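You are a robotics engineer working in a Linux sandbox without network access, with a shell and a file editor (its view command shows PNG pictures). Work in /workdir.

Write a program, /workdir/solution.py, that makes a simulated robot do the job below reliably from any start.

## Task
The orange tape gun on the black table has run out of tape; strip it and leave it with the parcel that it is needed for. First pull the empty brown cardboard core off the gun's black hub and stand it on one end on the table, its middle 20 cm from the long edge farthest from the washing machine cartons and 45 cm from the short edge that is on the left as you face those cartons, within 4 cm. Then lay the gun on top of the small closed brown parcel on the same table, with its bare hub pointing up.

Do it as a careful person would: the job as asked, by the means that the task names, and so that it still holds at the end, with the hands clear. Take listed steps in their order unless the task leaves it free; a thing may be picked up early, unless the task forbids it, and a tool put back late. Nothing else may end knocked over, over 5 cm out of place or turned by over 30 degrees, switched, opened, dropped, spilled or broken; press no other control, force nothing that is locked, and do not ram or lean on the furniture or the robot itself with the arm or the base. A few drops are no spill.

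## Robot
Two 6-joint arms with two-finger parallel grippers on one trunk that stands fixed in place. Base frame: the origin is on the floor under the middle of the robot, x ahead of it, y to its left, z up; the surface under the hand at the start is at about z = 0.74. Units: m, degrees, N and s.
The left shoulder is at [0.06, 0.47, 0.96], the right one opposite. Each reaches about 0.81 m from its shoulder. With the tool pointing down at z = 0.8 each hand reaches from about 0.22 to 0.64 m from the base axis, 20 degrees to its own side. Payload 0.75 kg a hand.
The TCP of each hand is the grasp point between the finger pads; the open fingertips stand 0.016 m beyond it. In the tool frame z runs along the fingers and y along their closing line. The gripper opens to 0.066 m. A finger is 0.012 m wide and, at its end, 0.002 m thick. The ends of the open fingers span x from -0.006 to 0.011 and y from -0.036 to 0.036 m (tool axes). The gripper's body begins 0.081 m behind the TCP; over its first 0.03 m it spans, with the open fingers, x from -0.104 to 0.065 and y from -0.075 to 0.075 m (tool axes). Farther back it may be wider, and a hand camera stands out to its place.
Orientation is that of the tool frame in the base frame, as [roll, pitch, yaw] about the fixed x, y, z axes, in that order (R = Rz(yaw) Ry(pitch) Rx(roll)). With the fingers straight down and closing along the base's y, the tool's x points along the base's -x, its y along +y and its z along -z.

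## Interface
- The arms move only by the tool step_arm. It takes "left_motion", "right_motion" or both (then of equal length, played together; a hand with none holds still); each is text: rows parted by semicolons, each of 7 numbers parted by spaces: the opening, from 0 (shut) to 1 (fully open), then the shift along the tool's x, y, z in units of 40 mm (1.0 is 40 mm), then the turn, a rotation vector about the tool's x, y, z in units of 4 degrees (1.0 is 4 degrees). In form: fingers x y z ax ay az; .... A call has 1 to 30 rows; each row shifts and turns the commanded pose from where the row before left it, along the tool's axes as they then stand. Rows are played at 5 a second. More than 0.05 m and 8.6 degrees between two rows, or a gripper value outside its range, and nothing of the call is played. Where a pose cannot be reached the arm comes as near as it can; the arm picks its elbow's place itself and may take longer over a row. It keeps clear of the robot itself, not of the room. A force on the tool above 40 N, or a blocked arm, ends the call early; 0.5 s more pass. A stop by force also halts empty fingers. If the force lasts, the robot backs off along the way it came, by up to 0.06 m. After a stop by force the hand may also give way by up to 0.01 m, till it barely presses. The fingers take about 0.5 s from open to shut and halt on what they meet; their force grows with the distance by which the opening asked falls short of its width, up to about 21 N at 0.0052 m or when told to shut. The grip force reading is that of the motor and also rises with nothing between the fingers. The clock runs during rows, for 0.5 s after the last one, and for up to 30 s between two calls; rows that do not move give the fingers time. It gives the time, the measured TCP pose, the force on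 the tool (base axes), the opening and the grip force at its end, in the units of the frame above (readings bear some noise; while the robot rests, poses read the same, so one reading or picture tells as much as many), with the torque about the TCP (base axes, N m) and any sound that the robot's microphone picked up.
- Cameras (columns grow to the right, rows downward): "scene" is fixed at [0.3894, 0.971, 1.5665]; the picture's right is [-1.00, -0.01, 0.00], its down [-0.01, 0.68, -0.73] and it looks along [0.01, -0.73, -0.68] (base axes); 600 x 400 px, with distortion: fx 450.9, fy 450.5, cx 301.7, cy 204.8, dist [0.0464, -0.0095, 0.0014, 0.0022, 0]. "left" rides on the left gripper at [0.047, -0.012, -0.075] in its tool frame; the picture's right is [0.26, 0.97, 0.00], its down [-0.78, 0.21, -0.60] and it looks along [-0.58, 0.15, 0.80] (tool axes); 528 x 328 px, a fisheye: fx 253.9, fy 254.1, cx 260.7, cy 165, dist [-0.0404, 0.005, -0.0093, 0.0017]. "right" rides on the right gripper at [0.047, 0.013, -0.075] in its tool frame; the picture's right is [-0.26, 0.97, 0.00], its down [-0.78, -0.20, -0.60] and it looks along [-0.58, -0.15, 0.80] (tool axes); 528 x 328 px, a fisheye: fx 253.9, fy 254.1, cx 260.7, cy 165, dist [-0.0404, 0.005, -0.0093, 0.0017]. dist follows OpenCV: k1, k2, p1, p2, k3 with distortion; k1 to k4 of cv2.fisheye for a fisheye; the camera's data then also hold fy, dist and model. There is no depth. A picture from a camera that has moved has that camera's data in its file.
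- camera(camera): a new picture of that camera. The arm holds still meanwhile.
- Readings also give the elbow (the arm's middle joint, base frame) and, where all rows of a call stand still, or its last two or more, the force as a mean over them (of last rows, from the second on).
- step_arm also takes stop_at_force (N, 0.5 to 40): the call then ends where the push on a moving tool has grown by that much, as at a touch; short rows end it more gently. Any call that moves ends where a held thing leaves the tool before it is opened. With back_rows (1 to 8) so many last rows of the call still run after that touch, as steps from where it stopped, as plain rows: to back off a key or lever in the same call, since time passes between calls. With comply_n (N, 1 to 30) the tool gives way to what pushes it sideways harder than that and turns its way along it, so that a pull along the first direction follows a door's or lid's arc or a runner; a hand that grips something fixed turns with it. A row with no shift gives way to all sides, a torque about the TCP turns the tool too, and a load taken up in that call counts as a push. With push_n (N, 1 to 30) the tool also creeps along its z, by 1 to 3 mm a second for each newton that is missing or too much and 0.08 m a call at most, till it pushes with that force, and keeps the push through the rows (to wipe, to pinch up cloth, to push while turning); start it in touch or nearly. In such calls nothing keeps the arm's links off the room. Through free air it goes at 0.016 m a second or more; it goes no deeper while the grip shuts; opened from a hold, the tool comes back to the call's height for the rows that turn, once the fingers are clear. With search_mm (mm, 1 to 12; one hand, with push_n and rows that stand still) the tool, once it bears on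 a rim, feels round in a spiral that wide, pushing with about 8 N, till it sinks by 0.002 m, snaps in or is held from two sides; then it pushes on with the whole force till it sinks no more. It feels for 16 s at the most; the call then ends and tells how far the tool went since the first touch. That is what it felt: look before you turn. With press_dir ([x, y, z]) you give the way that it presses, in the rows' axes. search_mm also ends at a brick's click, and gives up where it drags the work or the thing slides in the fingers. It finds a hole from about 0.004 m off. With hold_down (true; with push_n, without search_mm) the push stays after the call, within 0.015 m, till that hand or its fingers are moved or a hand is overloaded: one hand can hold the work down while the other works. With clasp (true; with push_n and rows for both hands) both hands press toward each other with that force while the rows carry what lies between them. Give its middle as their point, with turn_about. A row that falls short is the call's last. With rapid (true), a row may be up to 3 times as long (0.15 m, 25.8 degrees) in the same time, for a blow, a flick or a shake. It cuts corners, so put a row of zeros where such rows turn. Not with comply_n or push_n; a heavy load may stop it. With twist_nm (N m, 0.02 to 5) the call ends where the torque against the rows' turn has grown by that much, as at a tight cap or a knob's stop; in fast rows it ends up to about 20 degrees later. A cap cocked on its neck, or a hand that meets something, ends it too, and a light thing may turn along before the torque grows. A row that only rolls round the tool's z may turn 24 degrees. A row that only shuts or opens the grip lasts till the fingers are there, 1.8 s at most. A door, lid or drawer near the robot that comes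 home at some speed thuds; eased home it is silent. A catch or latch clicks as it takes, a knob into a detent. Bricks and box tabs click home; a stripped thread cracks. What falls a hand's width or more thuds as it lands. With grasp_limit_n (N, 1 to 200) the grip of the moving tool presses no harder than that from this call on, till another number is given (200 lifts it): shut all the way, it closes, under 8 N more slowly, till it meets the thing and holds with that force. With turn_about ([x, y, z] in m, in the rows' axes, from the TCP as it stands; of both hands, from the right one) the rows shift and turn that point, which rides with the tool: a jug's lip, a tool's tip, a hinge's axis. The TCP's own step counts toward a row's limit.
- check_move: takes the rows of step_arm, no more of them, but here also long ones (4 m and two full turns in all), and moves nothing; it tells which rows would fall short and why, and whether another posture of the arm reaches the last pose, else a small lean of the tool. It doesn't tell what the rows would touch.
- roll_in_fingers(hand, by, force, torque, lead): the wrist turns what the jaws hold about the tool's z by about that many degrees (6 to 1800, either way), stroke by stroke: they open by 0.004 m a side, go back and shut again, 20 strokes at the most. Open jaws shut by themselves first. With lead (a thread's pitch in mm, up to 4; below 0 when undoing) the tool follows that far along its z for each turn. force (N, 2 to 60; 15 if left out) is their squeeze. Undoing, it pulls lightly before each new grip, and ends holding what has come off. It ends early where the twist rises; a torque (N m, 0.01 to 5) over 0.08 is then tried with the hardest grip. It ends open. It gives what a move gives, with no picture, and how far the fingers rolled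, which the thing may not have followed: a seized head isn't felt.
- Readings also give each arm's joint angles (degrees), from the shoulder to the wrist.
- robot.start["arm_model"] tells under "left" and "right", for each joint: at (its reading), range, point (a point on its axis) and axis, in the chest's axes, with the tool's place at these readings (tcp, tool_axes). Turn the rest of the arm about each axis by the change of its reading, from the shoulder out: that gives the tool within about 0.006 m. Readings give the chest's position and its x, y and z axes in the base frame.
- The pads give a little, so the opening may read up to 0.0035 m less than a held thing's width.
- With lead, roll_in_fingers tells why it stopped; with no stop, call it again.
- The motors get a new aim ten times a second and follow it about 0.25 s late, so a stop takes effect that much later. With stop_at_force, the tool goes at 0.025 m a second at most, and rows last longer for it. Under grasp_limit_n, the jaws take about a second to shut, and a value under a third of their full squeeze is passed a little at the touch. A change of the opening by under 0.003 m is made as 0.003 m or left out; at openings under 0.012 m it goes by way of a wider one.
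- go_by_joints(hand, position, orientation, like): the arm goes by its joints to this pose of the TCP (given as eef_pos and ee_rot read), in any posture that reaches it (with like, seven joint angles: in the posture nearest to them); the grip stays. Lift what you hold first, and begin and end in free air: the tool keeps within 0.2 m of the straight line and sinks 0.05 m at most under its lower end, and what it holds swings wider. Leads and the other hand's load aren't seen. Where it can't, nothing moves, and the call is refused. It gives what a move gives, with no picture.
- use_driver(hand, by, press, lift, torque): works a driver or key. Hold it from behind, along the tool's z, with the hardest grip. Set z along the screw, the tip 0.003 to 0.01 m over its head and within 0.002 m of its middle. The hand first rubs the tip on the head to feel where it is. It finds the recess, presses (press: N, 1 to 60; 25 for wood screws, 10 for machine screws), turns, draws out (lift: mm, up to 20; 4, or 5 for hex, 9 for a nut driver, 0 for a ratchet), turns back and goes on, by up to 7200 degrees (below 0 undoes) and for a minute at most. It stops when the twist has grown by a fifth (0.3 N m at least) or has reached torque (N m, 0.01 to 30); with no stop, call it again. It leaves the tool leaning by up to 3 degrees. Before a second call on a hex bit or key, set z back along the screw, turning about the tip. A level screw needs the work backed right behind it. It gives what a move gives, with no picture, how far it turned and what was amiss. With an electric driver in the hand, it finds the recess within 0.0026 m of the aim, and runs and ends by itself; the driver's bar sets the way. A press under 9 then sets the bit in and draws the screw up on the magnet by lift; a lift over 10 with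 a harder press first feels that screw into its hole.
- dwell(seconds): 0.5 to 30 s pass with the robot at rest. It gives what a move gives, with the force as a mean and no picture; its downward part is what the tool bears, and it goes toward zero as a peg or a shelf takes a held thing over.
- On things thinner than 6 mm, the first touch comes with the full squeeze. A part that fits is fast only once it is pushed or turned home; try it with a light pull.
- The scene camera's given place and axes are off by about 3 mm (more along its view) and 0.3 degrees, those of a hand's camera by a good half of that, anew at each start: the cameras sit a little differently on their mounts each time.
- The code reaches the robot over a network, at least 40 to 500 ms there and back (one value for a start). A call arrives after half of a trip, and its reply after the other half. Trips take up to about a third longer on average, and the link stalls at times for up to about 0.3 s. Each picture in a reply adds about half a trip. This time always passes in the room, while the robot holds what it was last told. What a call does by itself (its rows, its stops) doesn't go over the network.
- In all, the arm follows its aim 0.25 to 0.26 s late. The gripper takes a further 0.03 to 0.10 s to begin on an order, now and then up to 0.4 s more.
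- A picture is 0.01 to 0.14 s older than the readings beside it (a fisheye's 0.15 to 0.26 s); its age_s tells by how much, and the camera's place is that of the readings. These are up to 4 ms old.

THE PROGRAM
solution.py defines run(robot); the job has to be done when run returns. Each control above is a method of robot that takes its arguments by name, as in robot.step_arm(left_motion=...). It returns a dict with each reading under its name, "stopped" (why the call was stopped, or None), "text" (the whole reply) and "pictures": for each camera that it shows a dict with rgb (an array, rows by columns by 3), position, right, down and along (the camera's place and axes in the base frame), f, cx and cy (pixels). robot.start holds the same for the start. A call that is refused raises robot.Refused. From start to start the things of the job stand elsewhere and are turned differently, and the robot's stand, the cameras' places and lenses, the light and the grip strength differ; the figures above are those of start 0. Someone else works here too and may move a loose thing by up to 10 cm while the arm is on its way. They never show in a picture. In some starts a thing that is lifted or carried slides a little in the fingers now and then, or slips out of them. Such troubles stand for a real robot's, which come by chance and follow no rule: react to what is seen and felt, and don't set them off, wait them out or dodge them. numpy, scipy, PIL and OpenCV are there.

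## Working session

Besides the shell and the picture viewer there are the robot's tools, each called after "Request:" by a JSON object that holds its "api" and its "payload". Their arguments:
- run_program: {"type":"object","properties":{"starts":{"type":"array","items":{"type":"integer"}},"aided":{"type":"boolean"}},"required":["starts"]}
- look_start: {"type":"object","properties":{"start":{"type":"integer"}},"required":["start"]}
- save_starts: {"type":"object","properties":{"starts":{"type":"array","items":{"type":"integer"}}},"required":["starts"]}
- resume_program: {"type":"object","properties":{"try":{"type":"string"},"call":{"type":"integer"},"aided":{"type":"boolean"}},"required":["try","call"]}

Start 0 reads:
time: 0.0
left_eef_pos: [0.2776, 0.0835, 1.0678]
left_ee_rot: [179.5, -0.3, 180.0]
left_contact_force: [-0.1, -0.2, -1.0]
left_torque: [0.03, 0.04, 0.01]
left_width: 0.066
left_grip_force: 0.0
left_joint angles: [60.6, 17.8, 0.0, 64.5, 0.1, 98.3, 60.5]
left_elbow: [0.1331, 0.341, 1.2269]
right_eef_pos: [0.3161, -0.1597, 1.0973]
right_ee_rot: [-179.6, -0.3, -180.0]
right_contact_force: [-0.2, -0.3, 0.3]
right_torque: [0.0, 0.05, 0.02]
right_width: 0.066
right_grip_force: 0.0
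right_joint angles: [50.5, 9.6, 0.0, 70.6, 0.0, 100.4, 50.4]
right_elbow: [0.1289, -0.3859, 1.246]
chest position: [0.0, 0.0, 0.9599]
chest axes: [[1.0, 0.0, 0.0], [0.0, 1.0, 0.0], [0.0, 0.0, 1.0]]
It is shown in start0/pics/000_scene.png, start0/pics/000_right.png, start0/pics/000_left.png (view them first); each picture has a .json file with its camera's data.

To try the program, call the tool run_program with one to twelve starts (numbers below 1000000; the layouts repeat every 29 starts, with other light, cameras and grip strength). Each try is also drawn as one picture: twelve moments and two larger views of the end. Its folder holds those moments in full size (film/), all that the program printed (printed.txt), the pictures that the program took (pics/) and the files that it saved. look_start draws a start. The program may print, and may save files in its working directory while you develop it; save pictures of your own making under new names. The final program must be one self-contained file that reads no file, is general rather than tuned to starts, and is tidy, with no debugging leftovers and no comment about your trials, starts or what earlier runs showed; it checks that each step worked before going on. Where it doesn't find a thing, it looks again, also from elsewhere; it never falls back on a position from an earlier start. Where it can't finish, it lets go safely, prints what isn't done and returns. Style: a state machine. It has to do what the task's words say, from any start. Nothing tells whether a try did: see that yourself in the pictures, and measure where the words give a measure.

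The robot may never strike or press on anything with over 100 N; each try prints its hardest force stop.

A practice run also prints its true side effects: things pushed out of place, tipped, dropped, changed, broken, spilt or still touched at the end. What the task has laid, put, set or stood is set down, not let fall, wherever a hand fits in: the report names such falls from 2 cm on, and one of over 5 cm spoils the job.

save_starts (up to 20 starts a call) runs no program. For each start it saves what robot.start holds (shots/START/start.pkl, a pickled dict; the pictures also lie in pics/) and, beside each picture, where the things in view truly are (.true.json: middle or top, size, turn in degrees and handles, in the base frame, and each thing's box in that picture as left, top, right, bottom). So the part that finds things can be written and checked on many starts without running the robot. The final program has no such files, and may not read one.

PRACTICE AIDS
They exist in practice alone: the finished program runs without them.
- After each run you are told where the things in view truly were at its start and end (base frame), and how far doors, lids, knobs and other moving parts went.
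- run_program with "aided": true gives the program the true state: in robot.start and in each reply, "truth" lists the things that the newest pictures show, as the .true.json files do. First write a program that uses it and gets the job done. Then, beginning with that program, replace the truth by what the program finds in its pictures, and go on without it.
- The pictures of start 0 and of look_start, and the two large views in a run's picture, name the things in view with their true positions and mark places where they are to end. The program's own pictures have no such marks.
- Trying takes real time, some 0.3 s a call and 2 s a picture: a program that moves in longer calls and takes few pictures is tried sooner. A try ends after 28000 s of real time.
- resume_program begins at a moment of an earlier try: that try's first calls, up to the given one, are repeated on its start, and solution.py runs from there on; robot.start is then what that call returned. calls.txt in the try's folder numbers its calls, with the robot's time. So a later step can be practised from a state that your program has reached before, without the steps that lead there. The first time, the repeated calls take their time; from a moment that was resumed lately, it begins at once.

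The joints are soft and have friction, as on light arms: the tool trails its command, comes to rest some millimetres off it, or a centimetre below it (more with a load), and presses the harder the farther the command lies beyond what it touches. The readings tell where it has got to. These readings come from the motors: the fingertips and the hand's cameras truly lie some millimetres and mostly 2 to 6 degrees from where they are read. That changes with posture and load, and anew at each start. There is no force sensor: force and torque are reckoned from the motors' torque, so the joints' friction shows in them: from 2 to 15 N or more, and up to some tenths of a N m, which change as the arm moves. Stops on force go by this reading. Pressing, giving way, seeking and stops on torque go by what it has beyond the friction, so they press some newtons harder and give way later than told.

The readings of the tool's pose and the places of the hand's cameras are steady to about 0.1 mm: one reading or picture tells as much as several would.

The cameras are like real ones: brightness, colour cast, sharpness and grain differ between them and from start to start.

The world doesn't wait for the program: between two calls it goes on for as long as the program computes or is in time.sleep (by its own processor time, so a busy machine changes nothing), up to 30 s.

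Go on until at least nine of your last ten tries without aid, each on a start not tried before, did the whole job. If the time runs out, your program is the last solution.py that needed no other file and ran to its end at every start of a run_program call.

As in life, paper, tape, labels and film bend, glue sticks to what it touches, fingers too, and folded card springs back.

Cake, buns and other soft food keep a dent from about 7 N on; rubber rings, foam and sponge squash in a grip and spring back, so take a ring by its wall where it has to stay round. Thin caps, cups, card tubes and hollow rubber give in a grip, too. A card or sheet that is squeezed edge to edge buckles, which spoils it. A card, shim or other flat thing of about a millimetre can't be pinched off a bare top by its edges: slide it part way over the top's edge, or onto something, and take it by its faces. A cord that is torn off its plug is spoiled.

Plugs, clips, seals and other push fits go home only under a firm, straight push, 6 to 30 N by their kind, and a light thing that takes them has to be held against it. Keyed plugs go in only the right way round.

```bash
cd /workdir; ls -laR . | head -50; for f in start0/pics/*.json; do echo $f; cat $f; echo; done; nproc; free -g; python3 -V; pip list 2>/dev/null
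```

```text
.:
total 16
drwxr-xr-x  4 agent agent 4096 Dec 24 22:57 .
drwxr-xr-x 22 root  root  4096 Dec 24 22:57 ..
drwxr-xr-x  2 agent agent 4096 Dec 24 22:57 pics
drwxr-xr-x  3 agent agent 4096 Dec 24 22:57 start0

./pics:
total 8
drwxr-xr-x 2 agent agent 4096 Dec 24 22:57 .
drwxr-xr-x 4 agent agent 4096 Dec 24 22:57 ..

./start0:
total 12
drwxr-xr-x 3 agent agent 4096 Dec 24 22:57 .
drwxr-xr-x 4 agent agent 4096 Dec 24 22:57 ..
drwxr-xr-x 2 agent agent 4096 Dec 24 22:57 pics

./start0/pics:
total 824
drwxr-xr-x 2 agent agent   4096 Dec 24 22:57 .
drwxr-xr-x 3 agent agent   4096 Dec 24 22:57 ..
-rw-r--r-- 1 agent agent    273 Jan  1  1970 000_left.json
-rw-r--r-- 1 agent agent 233767 Jan  1  1970 000_left.png
-rw-r--r-- 1 agent agent    276 Jan  1  1970 000_right.json
-rw-r--r-- 1 agent agent 252699 Jan  1  1970 000_right.png
-rw-r--r-- 1 agent agent    276 Jan  1  1970 000_scene.json
-rw-r--r-- 1 agent agent 330327 Jan  1  1970 000_scene.png
start0/pics/000_left.json
{"position": [0.2308, 0.0707, 1.1437], "right": [-0.2552, 0.9668, 0.0096], "down": [0.779, 0.1997, 0.5944], "along": [0.5727, 0.1591, -0.8041], "f": 253.9, "cx": 260.7, "cy": 165.0, "fy": 254.1, "dist": [-0.0404, 0.005, -0.0093, 0.0017], "model": "fisheye", "age_s": 0.188}
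start0/pics/000_right.json
{"position": [0.2693, -0.1472, 1.1724], "right": [0.2553, 0.9668, -0.0086], "down": [0.7787, -0.2004, 0.5945], "along": [0.5731, -0.1585, -0.8041], "f": 253.9, "cx": 260.7, "cy": 165.0, "fy": 254.1, "dist": [-0.0404, 0.005, -0.0093, 0.0017], "model": "fisheye", "age_s": 0.23}
start0/pics/000_scene.json
{"position": [0.3894, 0.971, 1.5665], "right": [-0.9999, -0.0134, 0.0], "down": [-0.0091, 0.6837, -0.7297], "along": [0.0097, -0.7296, -0.6838], "f": 450.9, "cx": 301.7, "cy": 204.8, "fy": 450.5, "dist": [0.0464, -0.0095, 0.0014, 0.0022, 0], "model": "radial", "age_s": 0.112}
2
               total        used        free      shared  buff/cache   available
Mem:               3           0           3           0           0           3
Swap:              0           0           0
Python 3.13.15
```

View /workdir/start0/pics/000_scene.png

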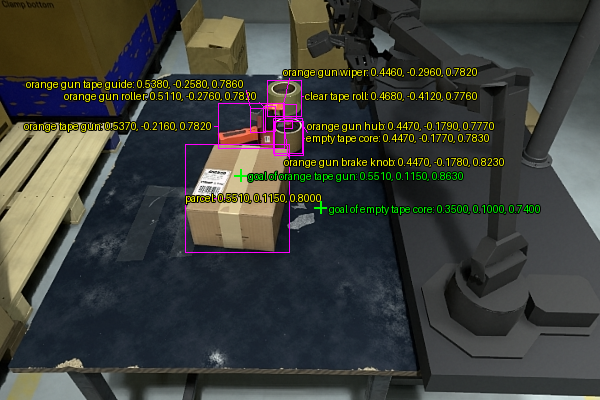

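View /workdir/start0/pics/000_right.png

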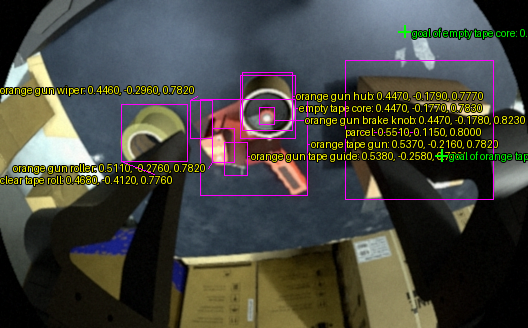

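View /workdir/start0/pics/000_left.png

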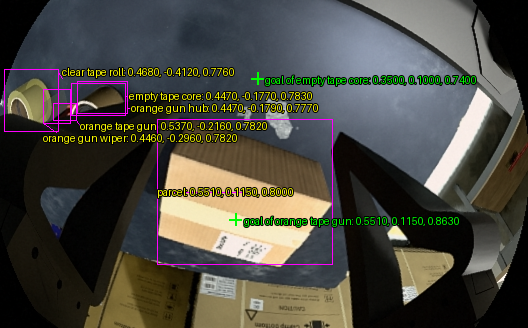

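Request:
{"api": "save_starts", "payload": {"starts": [0,1,2,3,4,5,6,7,8,9,10,11,12,13,14,15,16,17,18,19]}}

```text
shots/0: start.pkl, pics/000_scene.true.json, pics/000_right.true.json, pics/000_left.true.json
shots/1: start.pkl, pics/000_scene.true.json, pics/000_right.true.json, pics/000_left.true.json
shots/2: start.pkl, pics/000_scene.true.json, pics/000_right.true.json, pics/000_left.true.json
shots/3: start.pkl, pics/000_scene.true.json, pics/000_right.true.json, pics/000_left.true.json
shots/4: start.pkl, pics/000_scene.true.json, pics/000_right.true.json, pics/000_left.true.json
shots/5: start.pkl, pics/000_scene.true.json, pics/000_right.true.json, pics/000_left.true.json
shots/6: start.pkl, pics/000_scene.true.json, pics/000_right.true.json, pics/000_left.true.json
shots/7: start.pkl, pics/000_scene.true.json, pics/000_right.true.json, pics/000_left.true.json
shots/8: start.pkl, pics/000_scene.true.json, pics/000_right.true.json, pics/000_left.true.json
shots/9: start.pkl, pics/000_scene.true.json, pics/000_right.true.json, pics/000_left.true.json
shots/10: start.pkl, pics/000_scene.true.json, pics/000_right.true.json, pics/000_left.true.json
shots/11: start.pkl, pics/000_scene.true.json, pics/000_right.true.json, pics/000_left.true.json
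shots/12: start.pkl, pics/000_scene.true.json, pics/000_right.true.json, pics/000_left.true.json
shots/13: start.pkl, pics/000_scene.true.json, pics/000_right.true.json, pics/000_left.true.json
shots/14: start.pkl, pics/000_scene.true.json, pics/000_right.true.json, pics/000_left.true.json
shots/15: start.pkl, pics/000_scene.true.json, pics/000_right.true.json, pics/000_left.true.json
shots/16: start.pkl, pics/000_scene.true.json, pics/000_right.true.json, pics/000_left.true.json
shots/17: start.pkl, pics/000_scene.true.json, pics/000_right.true.json, pics/000_left.true.json
shots/18: start.pkl, pics/000_scene.true.json, pics/000_right.true.json, pics/000_left.true.json
shots/19: start.pkl, pics/000_scene.true.json, pics/000_right.true.json, pics/000_left.true.json
```

```bash
cd /workdir; ls -R shots | head -30; cat shots/0/pics/*true.json; python3 -c "
import numpy, scipy, cv2, PIL; print(numpy.__version__, scipy.__version__, cv2.__version__, PIL.__version__)
import pickle
d=pickle.load(open('shots/0/start.pkl','rb'))
for k,v in d.items():
    if k=='pictures':
        for c,p in v.items():
            print(c,{a:(b.shape if a=='rgb' else b) for a,b in p.items()})
    else: print(k, repr(v))
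"; python3 -c "import matplotlib" ; python3 -c "import torch"; python3 -c "import sklearn"; which gcc g++
```

```text
shots:
0
1
10
11
12
13
14
15
16
17
18
19
2
3
4
5
6
7
8
9

shots/0:
pics
start.pkl

shots/0/pics:
000_left.json
000_left.png
000_left.true.json
{"time_s": 0.0, "things": [{"name": "empty tape core", "centre": [0.447, -0.177, 0.783], "size": [0.084, 0.084, 0.072], "yaw": 60.0, "tilt": 0, "foot_top_z": [0.747, 0.819], "box": [71, 83, 125, 115]}, {"name": "packing table", "top": [0.555, -0.05, 0.74], "size": [1.16, 0.77], "yaw": -90.0}, {"name": "orange tape gun", "centre": [0.537, -0.216, 0.782], "size": [0.164, 0.241, 0.084], "yaw": -90.0, "tilt": 0, "foot_top_z": [0.74, 0.825], "box": [53, 103, 76, 120]}, {"name": "parcel", "centre": [0.551, 0.115, 0.8], "size": [0.26, 0.2, 0.12], "yaw": 84.0, "tilt": 0, "foot_top_z": [0.74, 0.86], "box": [157, 119, 332, 264]}, {"name": "orange gun brake knob", "centre": [0.447, -0.178, 0.823], "handles": [[0.447, -0.178, 0.824]], "moves": "turns", "axis": [0.0, 0.0, -1.0], "pivot": [0.447, -0.178, 0.74], "now": 0.0, "shut_open": [0.0, 180.0]}, {"name": "orange gun hub", "centre": [0.447, -0.179, 0.777], "moves": "turns", "axis": [0.0, 0.0, 1.0], "pivot": [0.447, -0.178, 0.74], "now": -0.0, "shut_open": [0.0, 360.0], "box": [77, 81, 127, 113]}, {"name": "orange gun wiper", "centre": [0.446, -0.296, 0.782], "moves": "turns", "axis": [0.0, 0.0, -1.0], "pivot": [0.467, -0.292, 0.78], "now": 0.0, "shut_open": [-20.0, 50.0], "box": [43, 89, 70, 123]}, {"name": "orange gun roller", "centre": [0.511, -0.276, 0.782], "moves": "turns", "axis": [0.0, 0.0, 1.0], "pivot": [0.511, -0.276, 0.74], "now": -0.0, "shut_open": [0.0, 360.0]}, {"name": "orange gun tape guide", "centre": [0.538, -0.258, 0.786], "handles": [[0.561, -0.251, 0.808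]], "moves": "turns", "axis": [0.0, 0.0, 1.0], "pivot": [0.544, -0.243, 0.78], "now": -0.2, "shut_open": [0.0, 38.0]}, {"name": "clear tape roll", "centre": [0.468, -0.412, 0.776], "size": [0.116, 0.116, 0.072], "yaw": -165.0, "tilt": 0, "foot_top_z": [0.74, 0.812], "box": [4, 69, 58, 131]}]}{"time_s": 0.0, "things": [{"name": "empty tape core", "centre": [0.447, -0.177, 0.783], "size": [0.084, 0.084, 0.072], "yaw": 60.0, "tilt": 0, "foot_top_z": [0.747, 0.819], "box": [240, 75, 295, 138]}, {"name": "packing table", "top": [0.555, -0.05, 0.74], "size": [1.16, 0.77], "yaw": -90.0}, {"name": "orange tape gun", "centre": [0.537, -0.216, 0.782], "size": [0.164, 0.241, 0.084], "yaw": -90.0, "tilt": 0, "foot_top_z": [0.74, 0.825], "box": [200, 99, 307, 195]}, {"name": "parcel", "centre": [0.551, 0.115, 0.8], "size": [0.26, 0.2, 0.12], "yaw": 84.0, "tilt": 0, "foot_top_z": [0.74, 0.86], "box": [345, 60, 493, 199]}, {"name": "orange gun brake knob", "centre": [0.447, -0.178, 0.823], "handles": [[0.447, -0.178, 0.824]], "moves": "turns", "axis": [0.0, 0.0, -1.0], "pivot": [0.447, -0.178, 0.74], "now": 0.0, "shut_open": [0.0, 180.0], "box": [259, 107, 274, 124]}, {"name": "orange gun hub", "centre": [0.447, -0.179, 0.777], "moves": "turns", "axis": [0.0, 0.0, 1.0], "pivot": [0.447, -0.178, 0.74], "now": -0.0, "shut_open": [0.0, 360.0], "box": [242, 72, 292, 130]}, {"name": "orange gun wiper", "centre": [0.446, -0.296, 0.782], "moves": "turns", "axis": [0.0, 0.0, -1.0], "pivot": [0.467, -0.292, 0.78], "now": 0.0, "shut_open": [-20.0, 50.0], "box": [190, 100, 212, 138]}, {"name": "orange gun roller", "centre": [0.511, -0.276, 0.782], "moves": "turns", "axis": [0.0, 0.0, 1.0], "pivot": [0.511, -0.276, 0.74], "now": -0.0, "shut_open": [0.0, 360.0], "box": [212, 128, 234, 162]}, {"name":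 "orange gun tape guide", "centre": [0.538, -0.258, 0.786], "handles": [[0.561, -0.251, 0.808]], "moves": "turns", "axis": [0.0, 0.0, 1.0], "pivot": [0.544, -0.243, 0.78], "now": -0.2, "shut_open": [0.0, 38.0], "box": [224, 142, 247, 175]}, {"name": "clear tape roll", "centre": [0.468, -0.412, 0.776], "size": [0.116, 0.116, 0.072], "yaw": -165.0, "tilt": 0, "foot_top_z": [0.74, 0.812], "box": [121, 104, 187, 161]}]}{"time_s": 0.0, "things": [{"name": "empty tape core", "centre": [0.447, -0.177, 0.783], "size": [0.084, 0.084, 0.072], "yaw": 60.0, "tilt": 0, "foot_top_z": [0.747, 0.819], "box": [273, 118, 302, 153]}, {"name": "packing table", "top": [0.555, -0.05, 0.74], "size": [1.16, 0.77], "yaw": -90.0}, {"name": "orange tape gun", "centre": [0.537, -0.216, 0.782], "size": [0.164, 0.241, 0.084], "yaw": -90.0, "tilt": 0, "foot_top_z": [0.74, 0.825], "box": [218, 103, 284, 148]}, {"name": "parcel", "centre": [0.551, 0.115, 0.8], "size": [0.26, 0.2, 0.12], "yaw": 84.0, "tilt": 0, "foot_top_z": [0.74, 0.86], "box": [185, 144, 289, 252]}, {"name": "orange gun brake knob", "centre": [0.447, -0.178, 0.823], "handles": [[0.447, -0.178, 0.824]], "moves": "turns", "axis": [0.0, 0.0, -1.0], "pivot": [0.447, -0.178, 0.74], "now": 0.0, "shut_open": [0.0, 180.0], "box": [284, 120, 292, 128]}, {"name": "orange gun hub", "centre": [0.447, -0.179, 0.777], "moves": "turns", "axis": [0.0, 0.0, 1.0], "pivot": [0.447, -0.178, 0.74], "now": -0.0, "shut_open": [0.0, 360.0], "box": [274, 121, 303, 155]}, {"name": "orange gun wiper", "centre": [0.446, -0.296, 0.782], "moves": "turns", "axis": [0.0, 0.0, -1.0], "pivot": [0.467, -0.292, 0.78], "now": 0.0, "shut_open": [-20.0, 50.0], "box": [283, 104, 296, 118]}, {"name": "orange gun roller", "centre": [0.511, -0.276, 0.782], "moves": "turns", "axis":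 [0.0, 0.0, 1.0], "pivot": [0.511, -0.276, 0.74], "now": -0.0, "shut_open": [0.0, 360.0], "box": [263, 106, 275, 131]}, {"name": "orange gun tape guide", "centre": [0.538, -0.258, 0.786], "handles": [[0.561, -0.251, 0.808]], "moves": "turns", "axis": [0.0, 0.0, 1.0], "pivot": [0.544, -0.243, 0.78], "now": -0.2, "shut_open": [0.0, 38.0], "box": [250, 108, 265, 132]}, {"name": "clear tape roll", "centre": [0.468, -0.412, 0.776], "size": [0.116, 0.116, 0.072], "yaw": -165.0, "tilt": 0, "foot_top_z": [0.74, 0.812], "box": [267, 80, 301, 116]}]}2.3.5 1.16.1 4.12.0 12.3.0
stopped None
text 'time: 0.0\nleft_eef_pos: [0.2776, 0.0835, 1.0678]\nleft_ee_rot: [179.5, -0.3, 180.0]\nleft_contact_force: [-0.1, -0.2, -1.0]\nleft_torque: [0.03, 0.04, 0.01]\nleft_width: 0.066\nleft_grip_force: 0.0\nleft_joint angles: [60.6, 17.8, 0.0, 64.5, 0.1, 98.3, 60.5]\nleft_elbow: [0.1331, 0.341, 1.2269]\nright_eef_pos: [0.3161, -0.1597, 1.0973]\nright_ee_rot: [-179.6, -0.3, -180.0]\nright_contact_force: [-0.2, -0.3, 0.3]\nright_torque: [0.0, 0.05, 0.02]\nright_width: 0.066\nright_grip_force: 0.0\nright_joint angles: [50.5, 9.6, 0.0, 70.6, 0.0, 100.4, 50.4]\nright_elbow: [0.1289, -0.3859, 1.246]\nchest position: [0.0, 0.0, 0.9599]\nchest axes: [[1.0, 0.0, 0.0], [0.0, 1.0, 0.0], [0.0, 0.0, 1.0]]'
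time 0.0
left_eef_pos [0.2776, 0.0835, 1.0678]
left_ee_rot [179.5, -0.3, 180.0]
left_contact_force [-0.1, -0.2, -1.0]
left_torque [0.03, 0.04, 0.01]
left_width 0.066
left_grip_force 0.0
left_joint angles [60.6, 17.8, 0.0, 64.5, 0.1, 98.3, 60.5]
left_elbow [0.1331, 0.341, 1.2269]
right_eef_pos [0.3161, -0.1597, 1.0973]
right_ee_rot [-179.6, -0.3, -180.0]
right_contact_force [-0.2, -0.3, 0.3]
right_torque [0.0, 0.05, 0.02]
right_width 0.066
right_grip_force 0.0
right_joint angles [50.5, 9.6, 0.0, 70.6, 0.0, 100.4, 50.4]
right_elbow [0.1289, -0.3859, 1.246]
chest position [0.0, 0.0, 0.9599]
chest axes [[1.0, 0.0, 0.0], [0.0, 1.0, 0.0], [0.0, 0.0, 1.0]]
scene {'position': array([0.3894, 0.971 , 1.5665]), 'right': array([-0.9999, -0.0134,  0.    ]), 'down': array([-0.0091,  0.6837, -0.7297]), 'along': array([ 0.0097, -0.7296, -0.6838]), 'f': 450.9, 'cx': 301.7, 'cy': 204.8, 'fy': 450.5, 'dist': array([ 0.0464, -0.0095,  0.0014,  0.0022,  0.    ]), 'model': 'radial', 'age_s': 0.112, 'rgb': (400, 600, 3)}
right {'position': array([ 0.2693, -0.1472,  1.1724]), 'right': array([ 0.2553,  0.9668, -0.0086]), 'down': array([ 0.7787, -0.2004,  0.5945]), 'along': array([ 0.5731, -0.1585, -0.8041]), 'f': 253.9, 'cx': 260.7, 'cy': 165.0, 'fy': 254.1, 'dist': array([-0.0404,  0.005 , -0.0093,  0.0017]), 'model': 'fisheye', 'age_s': 0.23, 'rgb': (328, 528, 3)}
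left {'position': array([0.2308, 0.0707, 1.1437]), 'right': array([-0.2552,  0.9668,  0.0096]), 'down': array([0.779 , 0.1997, 0.5944]), 'along': array([ 0.5727,  0.1591, -0.8041]), 'f': 253.9, 'cx': 260.7, 'cy': 165.0, 'fy': 254.1, 'dist': array([-0.0404,  0.005 , -0.0093,  0.0017]), 'model': 'fisheye', 'age_s': 0.188, 'rgb': (328, 528, 3)}
arm_model {'left': {'at': [60.59, 17.79, 0.0, 64.5, 0.09, 98.32, 60.54], 'range': [[-175.0, 175.0], [-104.0, 70.0], [0.0, 0.0], [2.0, 178.0], [-175.0, 175.0], [-105.0, 126.0], [-175.0, 175.0]], 'point': [[0.06, 0.47, -0.0481], [0.06, 0.47, 0.0], [0.06, 0.47, 0.0], [0.1329, 0.3408, 0.2675], [0.2302, 0.1681, 0.2943], [0.2789, 0.0818, 0.3077], [0.2782, 0.0827, 0.2029]], 'axis': [[0.0, 0.0, -1.0], [0.8711, 0.4911, 0.0], [0.0, 0.0, 0.0], [0.8711, 0.4911, 0.0], [-0.4867, 0.8632, -0.1341], [0.8712, 0.4909, -0.0015], [0.0066, -0.0086, 0.9999]], 'slides': [False, False, False, False, False, False, False], 'tcp': [0.2776, 0.0835, 0.1079], 'tool_axes': [[-1.0, 0.0002, 0.0058], [0.0003, 1.0, 0.0086], [-0.0058, 0.0086, -0.9999]]}, 'right': {'at': [50.45, 9.59, 0.0, 70.6, -0.01, 100.37, 50.36], 'range': [[-175.0, 175.0], [-104.0, 70.0], [0.0, 0.0], [2.0, 178.0], [-175.0, 175.0], [-105.0, 126.0], [-175.0, 175.0]], 'point': [[0.06, -0.47, -0.048], [0.06, -0.47, 0.0], [0.06, -0.47, 0.0], [0.1292, -0.3862, 0.2859], [0.2547, -0.2342, 0.32], [0.3174, -0.1583, 0.337], [0.3168, -0.159, 0.2323]], 'axis': [[0.0, 0.0, 1.0], [-0.7711, 0.6367, 0.0], [0.0, 0.0, 0.0], [-0.7711, 0.6367, 0.0], [0.6274, 0.7598, 0.1705], [-0.7711, 0.6367, -0.0002], [-0.006, -0.0075, -1.0]], 'slides': [False, False, False, False, False, False, False], 'tcp': [0.3163, -0.1598, 0.1373], 'tool_axes': [[-1.0, -0.0008, 0.0052], [-0.0009, 1.0, -0.0075], [-0.0052, -0.0075, -1.0]]}}Traceback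 (most recent call last):
  File "<string>", line 1, in <module>
    import matplotlib
ModuleNotFoundError: No module named 'matplotlib'
Traceback (most recent call last):
  File "<string>", line 1, in <module>
    import torch
ModuleNotFoundError: No module named 'torch'
Traceback (most recent call last):
  File "<string>", line 1, in <module>
    import sklearn
ModuleNotFoundError: No module named 'sklearn'
which: no gcc in (/usr/local/sbin:/usr/local/bin:/usr/sbin:/usr/bin:/sbin:/bin)
which: no g++ in (/usr/local/sbin:/usr/local/bin:/usr/sbin:/usr/bin:/sbin:/bin)
```

Request:
{"api": "save_starts", "payload": {"starts": [20,21,22,23,24,25,26,27,28,29,30,31,32,33,34,35,36,37,38,39]}}

```text
shots/20: start.pkl, pics/000_scene.true.json, pics/000_right.true.json, pics/000_left.true.json
shots/21: start.pkl, pics/000_scene.true.json, pics/000_right.true.json, pics/000_left.true.json
shots/22: start.pkl, pics/000_scene.true.json, pics/000_right.true.json, pics/000_left.true.json
shots/23: start.pkl, pics/000_scene.true.json, pics/000_right.true.json, pics/000_left.true.json
shots/24: start.pkl, pics/000_scene.true.json, pics/000_right.true.json, pics/000_left.true.json
shots/25: start.pkl, pics/000_scene.true.json, pics/000_right.true.json, pics/000_left.true.json
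shots/26: start.pkl, pics/000_scene.true.json, pics/000_right.true.json, pics/000_left.true.json
shots/27: start.pkl, pics/000_scene.true.json, pics/000_right.true.json, pics/000_left.true.json
shots/28: start.pkl, pics/000_scene.true.json, pics/000_right.true.json, pics/000_left.true.json
shots/29: start.pkl, pics/000_scene.true.json, pics/000_right.true.json, pics/000_left.true.json
shots/30: start.pkl, pics/000_scene.true.json, pics/000_right.true.json, pics/000_left.true.json
shots/31: start.pkl, pics/000_scene.true.json, pics/000_right.true.json, pics/000_left.true.json
shots/32: start.pkl, pics/000_scene.true.json, pics/000_right.true.json, pics/000_left.true.json
shots/33: start.pkl, pics/000_scene.true.json, pics/000_right.true.json, pics/000_left.true.json
shots/34: start.pkl, pics/000_scene.true.json, pics/000_right.true.json, pics/000_left.true.json
shots/35: start.pkl, pics/000_scene.true.json, pics/000_right.true.json, pics/000_left.true.json
shots/36: start.pkl, pics/000_scene.true.json, pics/000_right.true.json, pics/000_left.true.json
shots/37: start.pkl, pics/000_scene.true.json, pics/000_right.true.json, pics/000_left.true.json
shots/38: start.pkl, pics/000_scene.true.json, pics/000_right.true.json, pics/000_left.true.json
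shots/39: start.pkl, pics/000_scene.true.json, pics/000_right.true.json, pics/000_left.true.json
```

```bash
cd /workdir; mkdir -p dev; cat > dev/summ.py <<'E'
import json,pickle,glob,os,numpy as np
for s in sorted(int(x) for x in os.listdir('shots')):
    T={}
    for c in ('scene','left','right'):
        for t in json.load(open(f'shots/{s}/pics/000_{c}.true.json'))['things']: T[t['name']]=t
    d=pickle.load(open(f'shots/{s}/start.pkl','rb'))
    tb=T['packing table'];g=T['orange tape gun'];p=T['parcel'];c=T['empty tape core']
    others=[(n,t.get('centre')) for n,t in T.items() if not n.startswith('orange') and n not in('packing table','parcel','empty tape core')]
    print(s,'tab',tb['top'],tb['size'],tb['yaw'],'| gun',g['centre'],g['yaw'],g['size'],'| core',c['centre'],c['size'],'| par',p['centre'],p['size'],p['yaw'],others, 'cam',d['pictures']['scene']['position'])
E
python3 dev/summ.py
```

```text
0 tab [0.555, -0.05, 0.74] [1.16, 0.77] -90.0 | gun [0.537, -0.216, 0.782] -90.0 [0.164, 0.241, 0.084] | core [0.447, -0.177, 0.783] [0.084, 0.084, 0.072] | par [0.551, 0.115, 0.8] [0.26, 0.2, 0.12] 84.0 [('clear tape roll', [0.468, -0.412, 0.776])] cam [0.3894 0.971  1.5665]
1 tab [0.505, 0.0, 0.74] [1.16, 0.77] -90.0 | gun [0.487, -0.166, 0.782] -90.0 [0.164, 0.241, 0.084] | core [0.397, -0.127, 0.783] [0.084, 0.084, 0.072] | par [0.647, 0.106, 0.8] [0.26, 0.2, 0.12] -58.0 [('clear tape roll', [0.418, -0.362, 0.776])] cam [ 0.839  -0.7975  1.7691]
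2 tab [0.505, 0.0, 0.74] [1.16, 0.77] -90.0 | gun [0.487, -0.166, 0.782] -90.0 [0.164, 0.241, 0.084] | core [0.397, -0.127, 0.783] [0.084, 0.084, 0.072] | par [0.658, 0.184, 0.8] [0.26, 0.2, 0.12] -53.0 [('clear tape roll', [0.418, -0.362, 0.776])] cam [ 0.7781 -0.6283  1.9274]
3 tab [0.505, 0.05, 0.74] [1.16, 0.77] -90.0 | gun [0.487, -0.116, 0.782] -90.0 [0.164, 0.241, 0.084] | core [0.397, -0.077, 0.783] [0.084, 0.084, 0.072] | par [0.544, 0.205, 0.8] [0.26, 0.2, 0.12] 50.0 [('clear tape roll', [0.418, -0.312, 0.776])] cam [ 0.5922 -1.0865  1.9985]
4 tab [0.555, 0.05, 0.74] [1.16, 0.77] -90.0 | gun [0.537, -0.116, 0.782] -90.0 [0.164, 0.241, 0.084] | core [0.447, -0.077, 0.783] [0.084, 0.084, 0.072] | par [0.636, 0.241, 0.8] [0.26, 0.2, 0.12] 136.0 [('clear tape roll', [0.468, -0.312, 0.776])] cam [ 1.168  -0.6118  1.7148]
5 tab [0.555, 0.05, 0.74] [1.16, 0.77] -90.0 | gun [0.537, -0.116, 0.782] -90.0 [0.164, 0.241, 0.084] | core [0.447, -0.077, 0.783] [0.084, 0.084, 0.072] | par [0.726, 0.201, 0.8] [0.26, 0.2, 0.12] -16.0 [('clear tape roll', [0.468, -0.312, 0.776]), ('third clear tape length', [0.447, -0.366, 0.776])] cam [ 0.3051 -0.8414  1.7257]
6 tab [0.505, -0.1, 0.74] [1.16, 0.77] -90.0 | gun [0.487, -0.266, 0.782] -90.0 [0.164, 0.241, 0.084] | core [0.397, -0.227, 0.783] [0.084, 0.084, 0.072] | par [0.602, 0.019, 0.8] [0.26, 0.2, 0.12] -12.0 [('clear tape roll', [0.418, -0.462, 0.776])] cam [ 0.8483 -0.6663  1.9482]Traceback (most recent call last):
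  File "/workdir/dev/summ.py", line 7, in <module>
    tb=T['packing table'];g=T['orange tape gun'];p=T['parcel'];c=T['empty tape core']
       ~^^^^^^^^^^^^^^^^^
KeyError: 'packing table'
```

```bash
cd /workdir; cat > dev/summ.py <<'E'
import json,pickle,glob,os,numpy as np
for s in sorted(int(x) for x in os.listdir('shots')):
    T={}
    for c in ('scene','left','right'):
        for t in json.load(open(f'shots/{s}/pics/000_{c}.true.json'))['things']: T[t['name']]=t
    d=pickle.load(open(f'shots/{s}/start.pkl','rb'))
    tb=T.get('packing table',{});g=T['orange tape gun'];p=T['parcel'];c=T['empty tape core']
    others=[(n,t.get('centre')) for n,t in T.items() if not n.startswith('orange') and n not in('packing table','parcel','empty tape core')]
    print(s,'tab',tb.get('top'),tb.get('yaw'),'| gun',g['centre'],g['yaw'],'| core',c['centre'],'| par',p['centre'],p['size'],p['yaw'],others, 'cam',d['pictures']['scene']['position'],d['pictures']['scene']['f'])
E
python3 dev/summ.py
cat > dev/mont.py <<'E'
import sys,pickle,numpy as np,cv2
cam=sys.argv[1]; ss=[int(x) for x in sys.argv[3:]]
ims=[]
for s in ss:
    im=pickle.load(open(f'shots/{s}/start.pkl','rb'))['pictures'][cam]['rgb'][:,:,::-1].copy()
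    cv2.putText(im,str(s),(5,20),0,0.7,(0,255,255),2); ims.append(im)
while len(ims)%3: ims.append(ims[0]*0)
cv2.imwrite(sys.argv[2],np.vstack([np.hstack(ims[i:i+3]) for i in range(0,len(ims),3)]))
E
python3 dev/mont.py scene dev/m0.png 0 1 2 3 4 5 6 7 8; python3 dev/mont.py scene dev/m1.png 9 10 11 12 13 14 15 16 17;python3 dev/mont.py scene dev/m2.png 18 19 20 21 22 23 24 25 26 27 28 29
```

```text
0 tab [0.555, -0.05, 0.74] -90.0 | gun [0.537, -0.216, 0.782] -90.0 | core [0.447, -0.177, 0.783] | par [0.551, 0.115, 0.8] [0.26, 0.2, 0.12] 84.0 [('clear tape roll', [0.468, -0.412, 0.776])] cam [0.3894 0.971  1.5665] 450.9
1 tab [0.505, 0.0, 0.74] -90.0 | gun [0.487, -0.166, 0.782] -90.0 | core [0.397, -0.127, 0.783] | par [0.647, 0.106, 0.8] [0.26, 0.2, 0.12] -58.0 [('clear tape roll', [0.418, -0.362, 0.776])] cam [ 0.839  -0.7975  1.7691] 347.0
2 tab [0.505, 0.0, 0.74] -90.0 | gun [0.487, -0.166, 0.782] -90.0 | core [0.397, -0.127, 0.783] | par [0.658, 0.184, 0.8] [0.26, 0.2, 0.12] -53.0 [('clear tape roll', [0.418, -0.362, 0.776])] cam [ 0.7781 -0.6283  1.9274] 337.5
3 tab [0.505, 0.05, 0.74] -90.0 | gun [0.487, -0.116, 0.782] -90.0 | core [0.397, -0.077, 0.783] | par [0.544, 0.205, 0.8] [0.26, 0.2, 0.12] 50.0 [('clear tape roll', [0.418, -0.312, 0.776])] cam [ 0.5922 -1.0865  1.9985] 503.9
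4 tab [0.555, 0.05, 0.74] -90.0 | gun [0.537, -0.116, 0.782] -90.0 | core [0.447, -0.077, 0.783] | par [0.636, 0.241, 0.8] [0.26, 0.2, 0.12] 136.0 [('clear tape roll', [0.468, -0.312, 0.776])] cam [ 1.168  -0.6118  1.7148] 342.3
5 tab [0.555, 0.05, 0.74] -90.0 | gun [0.537, -0.116, 0.782] -90.0 | core [0.447, -0.077, 0.783] | par [0.726, 0.201, 0.8] [0.26, 0.2, 0.12] -16.0 [('clear tape roll', [0.468, -0.312, 0.776]), ('third clear tape length', [0.447, -0.366, 0.776])] cam [ 0.3051 -0.8414  1.7257] 472.8
6 tab [0.505, -0.1, 0.74] -90.0 | gun [0.487, -0.266, 0.782] -90.0 | core [0.397, -0.227, 0.783] | par [0.602, 0.019, 0.8] [0.26, 0.2, 0.12] -12.0 [('clear tape roll', [0.418, -0.462, 0.776])] cam [ 0.8483 -0.6663  1.9482] 330.5
7 tab None None | gun [0.537, -0.216, 0.782] -90.0 | core [0.447, -0.177, 0.783] | par [0.665, 0.056, 0.8] [0.26, 0.2, 0.12] -48.0 [('clear tape roll', [0.468, -0.412, 0.776])] cam [0.8734 0.5863 1.9078] 509.3
8 tab [0.555, -0.05, 0.74] -90.0 | gun [0.537, -0.216, 0.782] -90.0 | core [0.447, -0.177, 0.783] | par [0.568, 0.226, 0.8] [0.26, 0.2, 0.12] -179.0 [('clear tape roll', [0.468, -0.412, 0.776])] cam [1.2307 0.4891 1.7545] 452.7
9 tab [0.555, 0.0, 0.74] -90.0 | gun [0.537, -0.166, 0.782] -90.0 | core [0.447, -0.127, 0.783] | par [0.576, 0.221, 0.8] [0.26, 0.2, 0.12] 110.0 [('clear tape roll', [0.468, -0.362, 0.776])] cam [ 1.1033 -0.91    2.0632] 429.6
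10 tab [0.555, 0.05, 0.74] -90.0 | gun [0.537, -0.116, 0.782] -90.0 | core [0.447, -0.077, 0.783] | par [0.713, 0.143, 0.8] [0.26, 0.2, 0.12] 107.0 [('clear tape roll', [0.468, -0.312, 0.776]), ('clear tape end', [0.523, -0.295, 0.776])] cam [1.3367 0.0041 1.8303] 512.4
11 tab [0.505, -0.15, 0.74] -90.0 | gun [0.487, -0.316, 0.782] -90.0 | core [0.397, -0.277, 0.783] | par [0.541, 0.135, 0.8] [0.26, 0.2, 0.12] 111.0 [] cam [ 1.2295 -0.7296  1.6744] 322.6
12 tab [0.555, -0.05, 0.74] -90.0 | gun [0.537, -0.216, 0.782] -90.0 | core [0.447, -0.177, 0.783] | par [0.673, 0.12, 0.8] [0.26, 0.2, 0.12] -56.0 [('clear tape roll', [0.468, -0.412, 0.776])] cam [ 1.0101 -0.5896  1.9055] 329.1
13 tab [0.655, 0.0, 0.74] -90.0 | gun [0.637, -0.166, 0.782] -90.0 | core [0.547, -0.127, 0.783] | par [0.675, 0.108, 0.8] [0.26, 0.2, 0.12] 177.0 [('clear tape roll', [0.568, -0.362, 0.776])] cam [ 1.1441 -0.6604  1.8061] 331.6
14 tab [0.555, 0.05, 0.74] -90.0 | gun [0.537, -0.116, 0.782] -90.0 | core [0.447, -0.077, 0.783] | par [0.699, 0.148, 0.8] [0.26, 0.2, 0.12] -24.0 [('clear tape roll', [0.468, -0.312, 0.776]), ('sixth clear tape length', [0.507, -0.354, 0.776]), ('fifth clear tape length', [0.489, -0.365, 0.776])] cam [ 1.4055 -0.9451  1.7435] 499.5
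15 tab [0.505, 0.0, 0.74] -90.0 | gun [0.487, -0.166, 0.782] -90.0 | core [0.397, -0.127, 0.783] | par [0.611, 0.264, 0.8] [0.26, 0.2, 0.12] 70.0 [('clear tape roll', [0.418, -0.362, 0.776]), ('clear tape end', [0.473, -0.345, 0.776])] cam [1.0665 0.6382 1.7746] 539.4
16 tab [0.555, -0.05, 0.74] -90.0 | gun [0.537, -0.216, 0.782] -90.0 | core [0.447, -0.177, 0.783] | par [0.693, 0.235, 0.8] [0.26, 0.2, 0.12] 12.0 [('clear tape roll', [0.468, -0.412, 0.776])] cam [ 0.8036 -1.0626  1.5285] 341.2
17 tab [0.555, 0.05, 0.74] -90.0 | gun [0.537, -0.116, 0.782] -90.0 | core [0.447, -0.077, 0.783] | par [0.658, 0.204, 0.8] [0.26, 0.2, 0.12] -180.0 [('clear tape roll', [0.468, -0.312, 0.776])] cam [ 0.9287 -0.6798  1.8117] 337.9
18 tab [0.555, -0.1, 0.74] -90.0 | gun [0.537, -0.266, 0.782] -90.0 | core [0.447, -0.227, 0.783] | par [0.627, 0.033, 0.8] [0.26, 0.2, 0.12] -113.0 [('clear tape roll', [0.468, -0.462, 0.776])] cam [0.938  0.8241 1.6006] 502.7
19 tab [0.605, -0.1, 0.74] -90.0 | gun [0.587, -0.266, 0.782] -90.0 | core [0.497, -0.227, 0.783] | par [0.706, 0.178, 0.8] [0.26, 0.2, 0.12] 140.0 [] cam [ 1.0693 -1.0277  1.5264] 328.7
20 tab [0.555, -0.1, 0.74] -90.0 | gun [0.537, -0.266, 0.782] -90.0 | core [0.447, -0.227, 0.783] | par [0.658, 0.098, 0.8] [0.26, 0.2, 0.12] -22.0 [] cam [1.2411 0.6332 1.5681] 447.6
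21 tab [0.505, -0.1, 0.74] -90.0 | gun [0.487, -0.266, 0.782] -90.0 | core [0.397, -0.227, 0.783] | par [0.531, 0.194, 0.8] [0.26, 0.2, 0.12] -17.0 [('clear tape roll', [0.418, -0.462, 0.776]), ('sixth clear tape length', [0.457, -0.504, 0.776]), ('fourth clear tape length', [0.418, -0.52, 0.776]), ('fifth clear tape length', [0.439, -0.515, 0.776])] cam [ 0.5547 -1.1439  1.5468] 381.5
22 tab [0.505, -0.1, 0.74] -90.0 | gun [0.487, -0.266, 0.782] -90.0 | core [0.397, -0.227, 0.783] | par [0.601, 0.078, 0.8] [0.26, 0.2, 0.12] -54.0 [] cam [ 1.1907 -0.5986  1.7707] 342.9
23 tab [0.505, -0.1, 0.74] -90.0 | gun [0.487, -0.266, 0.782] -90.0 | core [0.397, -0.227, 0.783] | par [0.604, 0.011, 0.8] [0.26, 0.2, 0.12] 167.0 [('clear tape roll', [0.418, -0.462, 0.776])] cam [ 1.0884 -0.485   1.9077] 352.4
24 tab [0.605, 0.05, 0.74] -90.0 | gun [0.587, -0.116, 0.782] -90.0 | core [0.497, -0.077, 0.783] | par [0.737, 0.294, 0.8] [0.26, 0.2, 0.12] -166.0 [('clear tape roll', [0.518, -0.312, 0.776])] cam [ 0.9147 -0.7109  1.8135] 331.0
25 tab [0.505, 0.0, 0.74] -90.0 | gun [0.487, -0.166, 0.782] -90.0 | core [0.397, -0.127, 0.783] | par [0.685, 0.166, 0.8] [0.26, 0.2, 0.12] -12.0 [('clear tape roll', [0.418, -0.362, 0.776])] cam [0.9653 0.5374 1.9034] 539.4
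26 tab [0.605, 0.05, 0.74] -90.0 | gun [0.587, -0.116, 0.782] -90.0 | core [0.497, -0.077, 0.783] | par [0.678, 0.307, 0.8] [0.26, 0.2, 0.12] -6.0 [('clear tape roll', [0.518, -0.312, 0.776]), ('third clear tape length', [0.497, -0.366, 0.776]), ('fourth clear tape length', [0.518, -0.369, 0.776]), ('fifth clear tape length', [0.539, -0.365, 0.776])] cam [ 0.5993 -0.9799  1.5652] 392.0
27 tab [0.505, -0.1, 0.74] -90.0 | gun [0.487, -0.266, 0.782] -90.0 | core [0.397, -0.227, 0.783] | par [0.58, 0.187, 0.8] [0.26, 0.2, 0.12] 151.0 [] cam [1.1804 0.2755 1.8431] 530.0
28 tab [0.555, 0.0, 0.74] -90.0 | gun [0.537, -0.166, 0.782] -90.0 | core [0.447, -0.127, 0.783] | par [0.59, 0.248, 0.8] [0.26, 0.2, 0.12] 78.0 [('clear tape roll', [0.468, -0.362, 0.776])] cam [ 0.9414 -0.6863  1.8418] 315.6
29 tab [0.555, -0.05, 0.74] -90.0 | gun [0.537, -0.216, 0.782] -90.0 | core [0.447, -0.177, 0.783] | par [0.551, 0.115, 0.8] [0.26, 0.2, 0.12] 84.0 [('clear tape roll', [0.468, -0.412, 0.776])] cam [ 1.0406 -0.8019  1.7285] 332.3
30 tab [0.505, 0.0, 0.74] -90.0 | gun [0.487, -0.166, 0.782] -90.0 | core [0.397, -0.127, 0.783] | par [0.647, 0.106, 0.8] [0.26, 0.2, 0.12] -58.0 [('clear tape roll', [0.418, -0.362, 0.776])] cam [ 0.7832 -0.7848  1.804 ] 355.6
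31 tab [0.505, 0.0, 0.74] -90.0 | gun [0.487, -0.166, 0.782] -90.0 | core [0.397, -0.127, 0.783] | par [0.658, 0.184, 0.8] [0.26, 0.2, 0.12] -53.0 [('clear tape roll', [0.418, -0.362, 0.776]), ('eighth clear tape length', [0.475, -0.366, 0.776])] cam [ 1.2416 -0.6225  1.6275] 351.8
32 tab [0.505, 0.05, 0.74] -90.0 | gun [0.487, -0.116, 0.782] -90.0 | core [0.397, -0.077, 0.783] | par [0.544, 0.205, 0.8] [0.26, 0.2, 0.12] 50.0 [('clear tape roll', [0.418, -0.312, 0.776])] cam [ 0.7787 -0.5718  1.9313] 335.7
33 tab None None | gun [0.537, -0.116, 0.782] -90.0 | core [0.447, -0.077, 0.783] | par [0.636, 0.241, 0.8] [0.26, 0.2, 0.12] 136.0 [('clear tape roll', [0.468, -0.312, 0.776])] cam [0.0585 0.566  1.9321] 340.8
34 tab [0.555, 0.05, 0.74] -90.0 | gun [0.537, -0.116, 0.782] -90.0 | core [0.447, -0.077, 0.783] | par [0.726, 0.201, 0.8] [0.26, 0.2, 0.12] -16.0 [('clear tape roll', [0.468, -0.312, 0.776])] cam [ 0.6839 -0.729   1.8494] 366.8
35 tab [0.505, -0.1, 0.74] -90.0 | gun [0.487, -0.266, 0.782] -90.0 | core [0.397, -0.227, 0.783] | par [0.602, 0.019, 0.8] [0.26, 0.2, 0.12] -12.0 [] cam [ 1.103  -0.6225  1.8289] 330.9
36 tab None None | gun [0.537, -0.216, 0.782] -90.0 | core [0.447, -0.177, 0.783] | par [0.665, 0.056, 0.8] [0.26, 0.2, 0.12] -48.0 [('clear tape roll', [0.468, -0.412, 0.776])] cam [0.7942 0.673  1.8717] 539.4
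37 tab [0.555, -0.05, 0.74] -90.0 | gun [0.537, -0.216, 0.782] -90.0 | core [0.447, -0.177, 0.783] | par [0.568, 0.226, 0.8] [0.26, 0.2, 0.12] -179.0 [('clear tape roll', [0.468, -0.412, 0.776])] cam [1.1718 0.7385 1.5782] 457.2
38 tab [0.555, 0.0, 0.74] -90.0 | gun [0.537, -0.166, 0.782] -90.0 | core [0.447, -0.127, 0.783] | par [0.576, 0.221, 0.8] [0.26, 0.2, 0.12] 110.0 [('clear tape roll', [0.468, -0.362, 0.776])] cam [ 0.962  -0.9085  1.5987] 325.1
39 tab [0.555, 0.05, 0.74] -90.0 | gun [0.537, -0.116, 0.782] -90.0 | core [0.447, -0.077, 0.783] | par [0.713, 0.143, 0.8] [0.26, 0.2, 0.12] 107.0 [('clear tape roll', [0.468, -0.312, 0.776])] cam [ 0.8398 -0.9614  2.0824] 475.7
```

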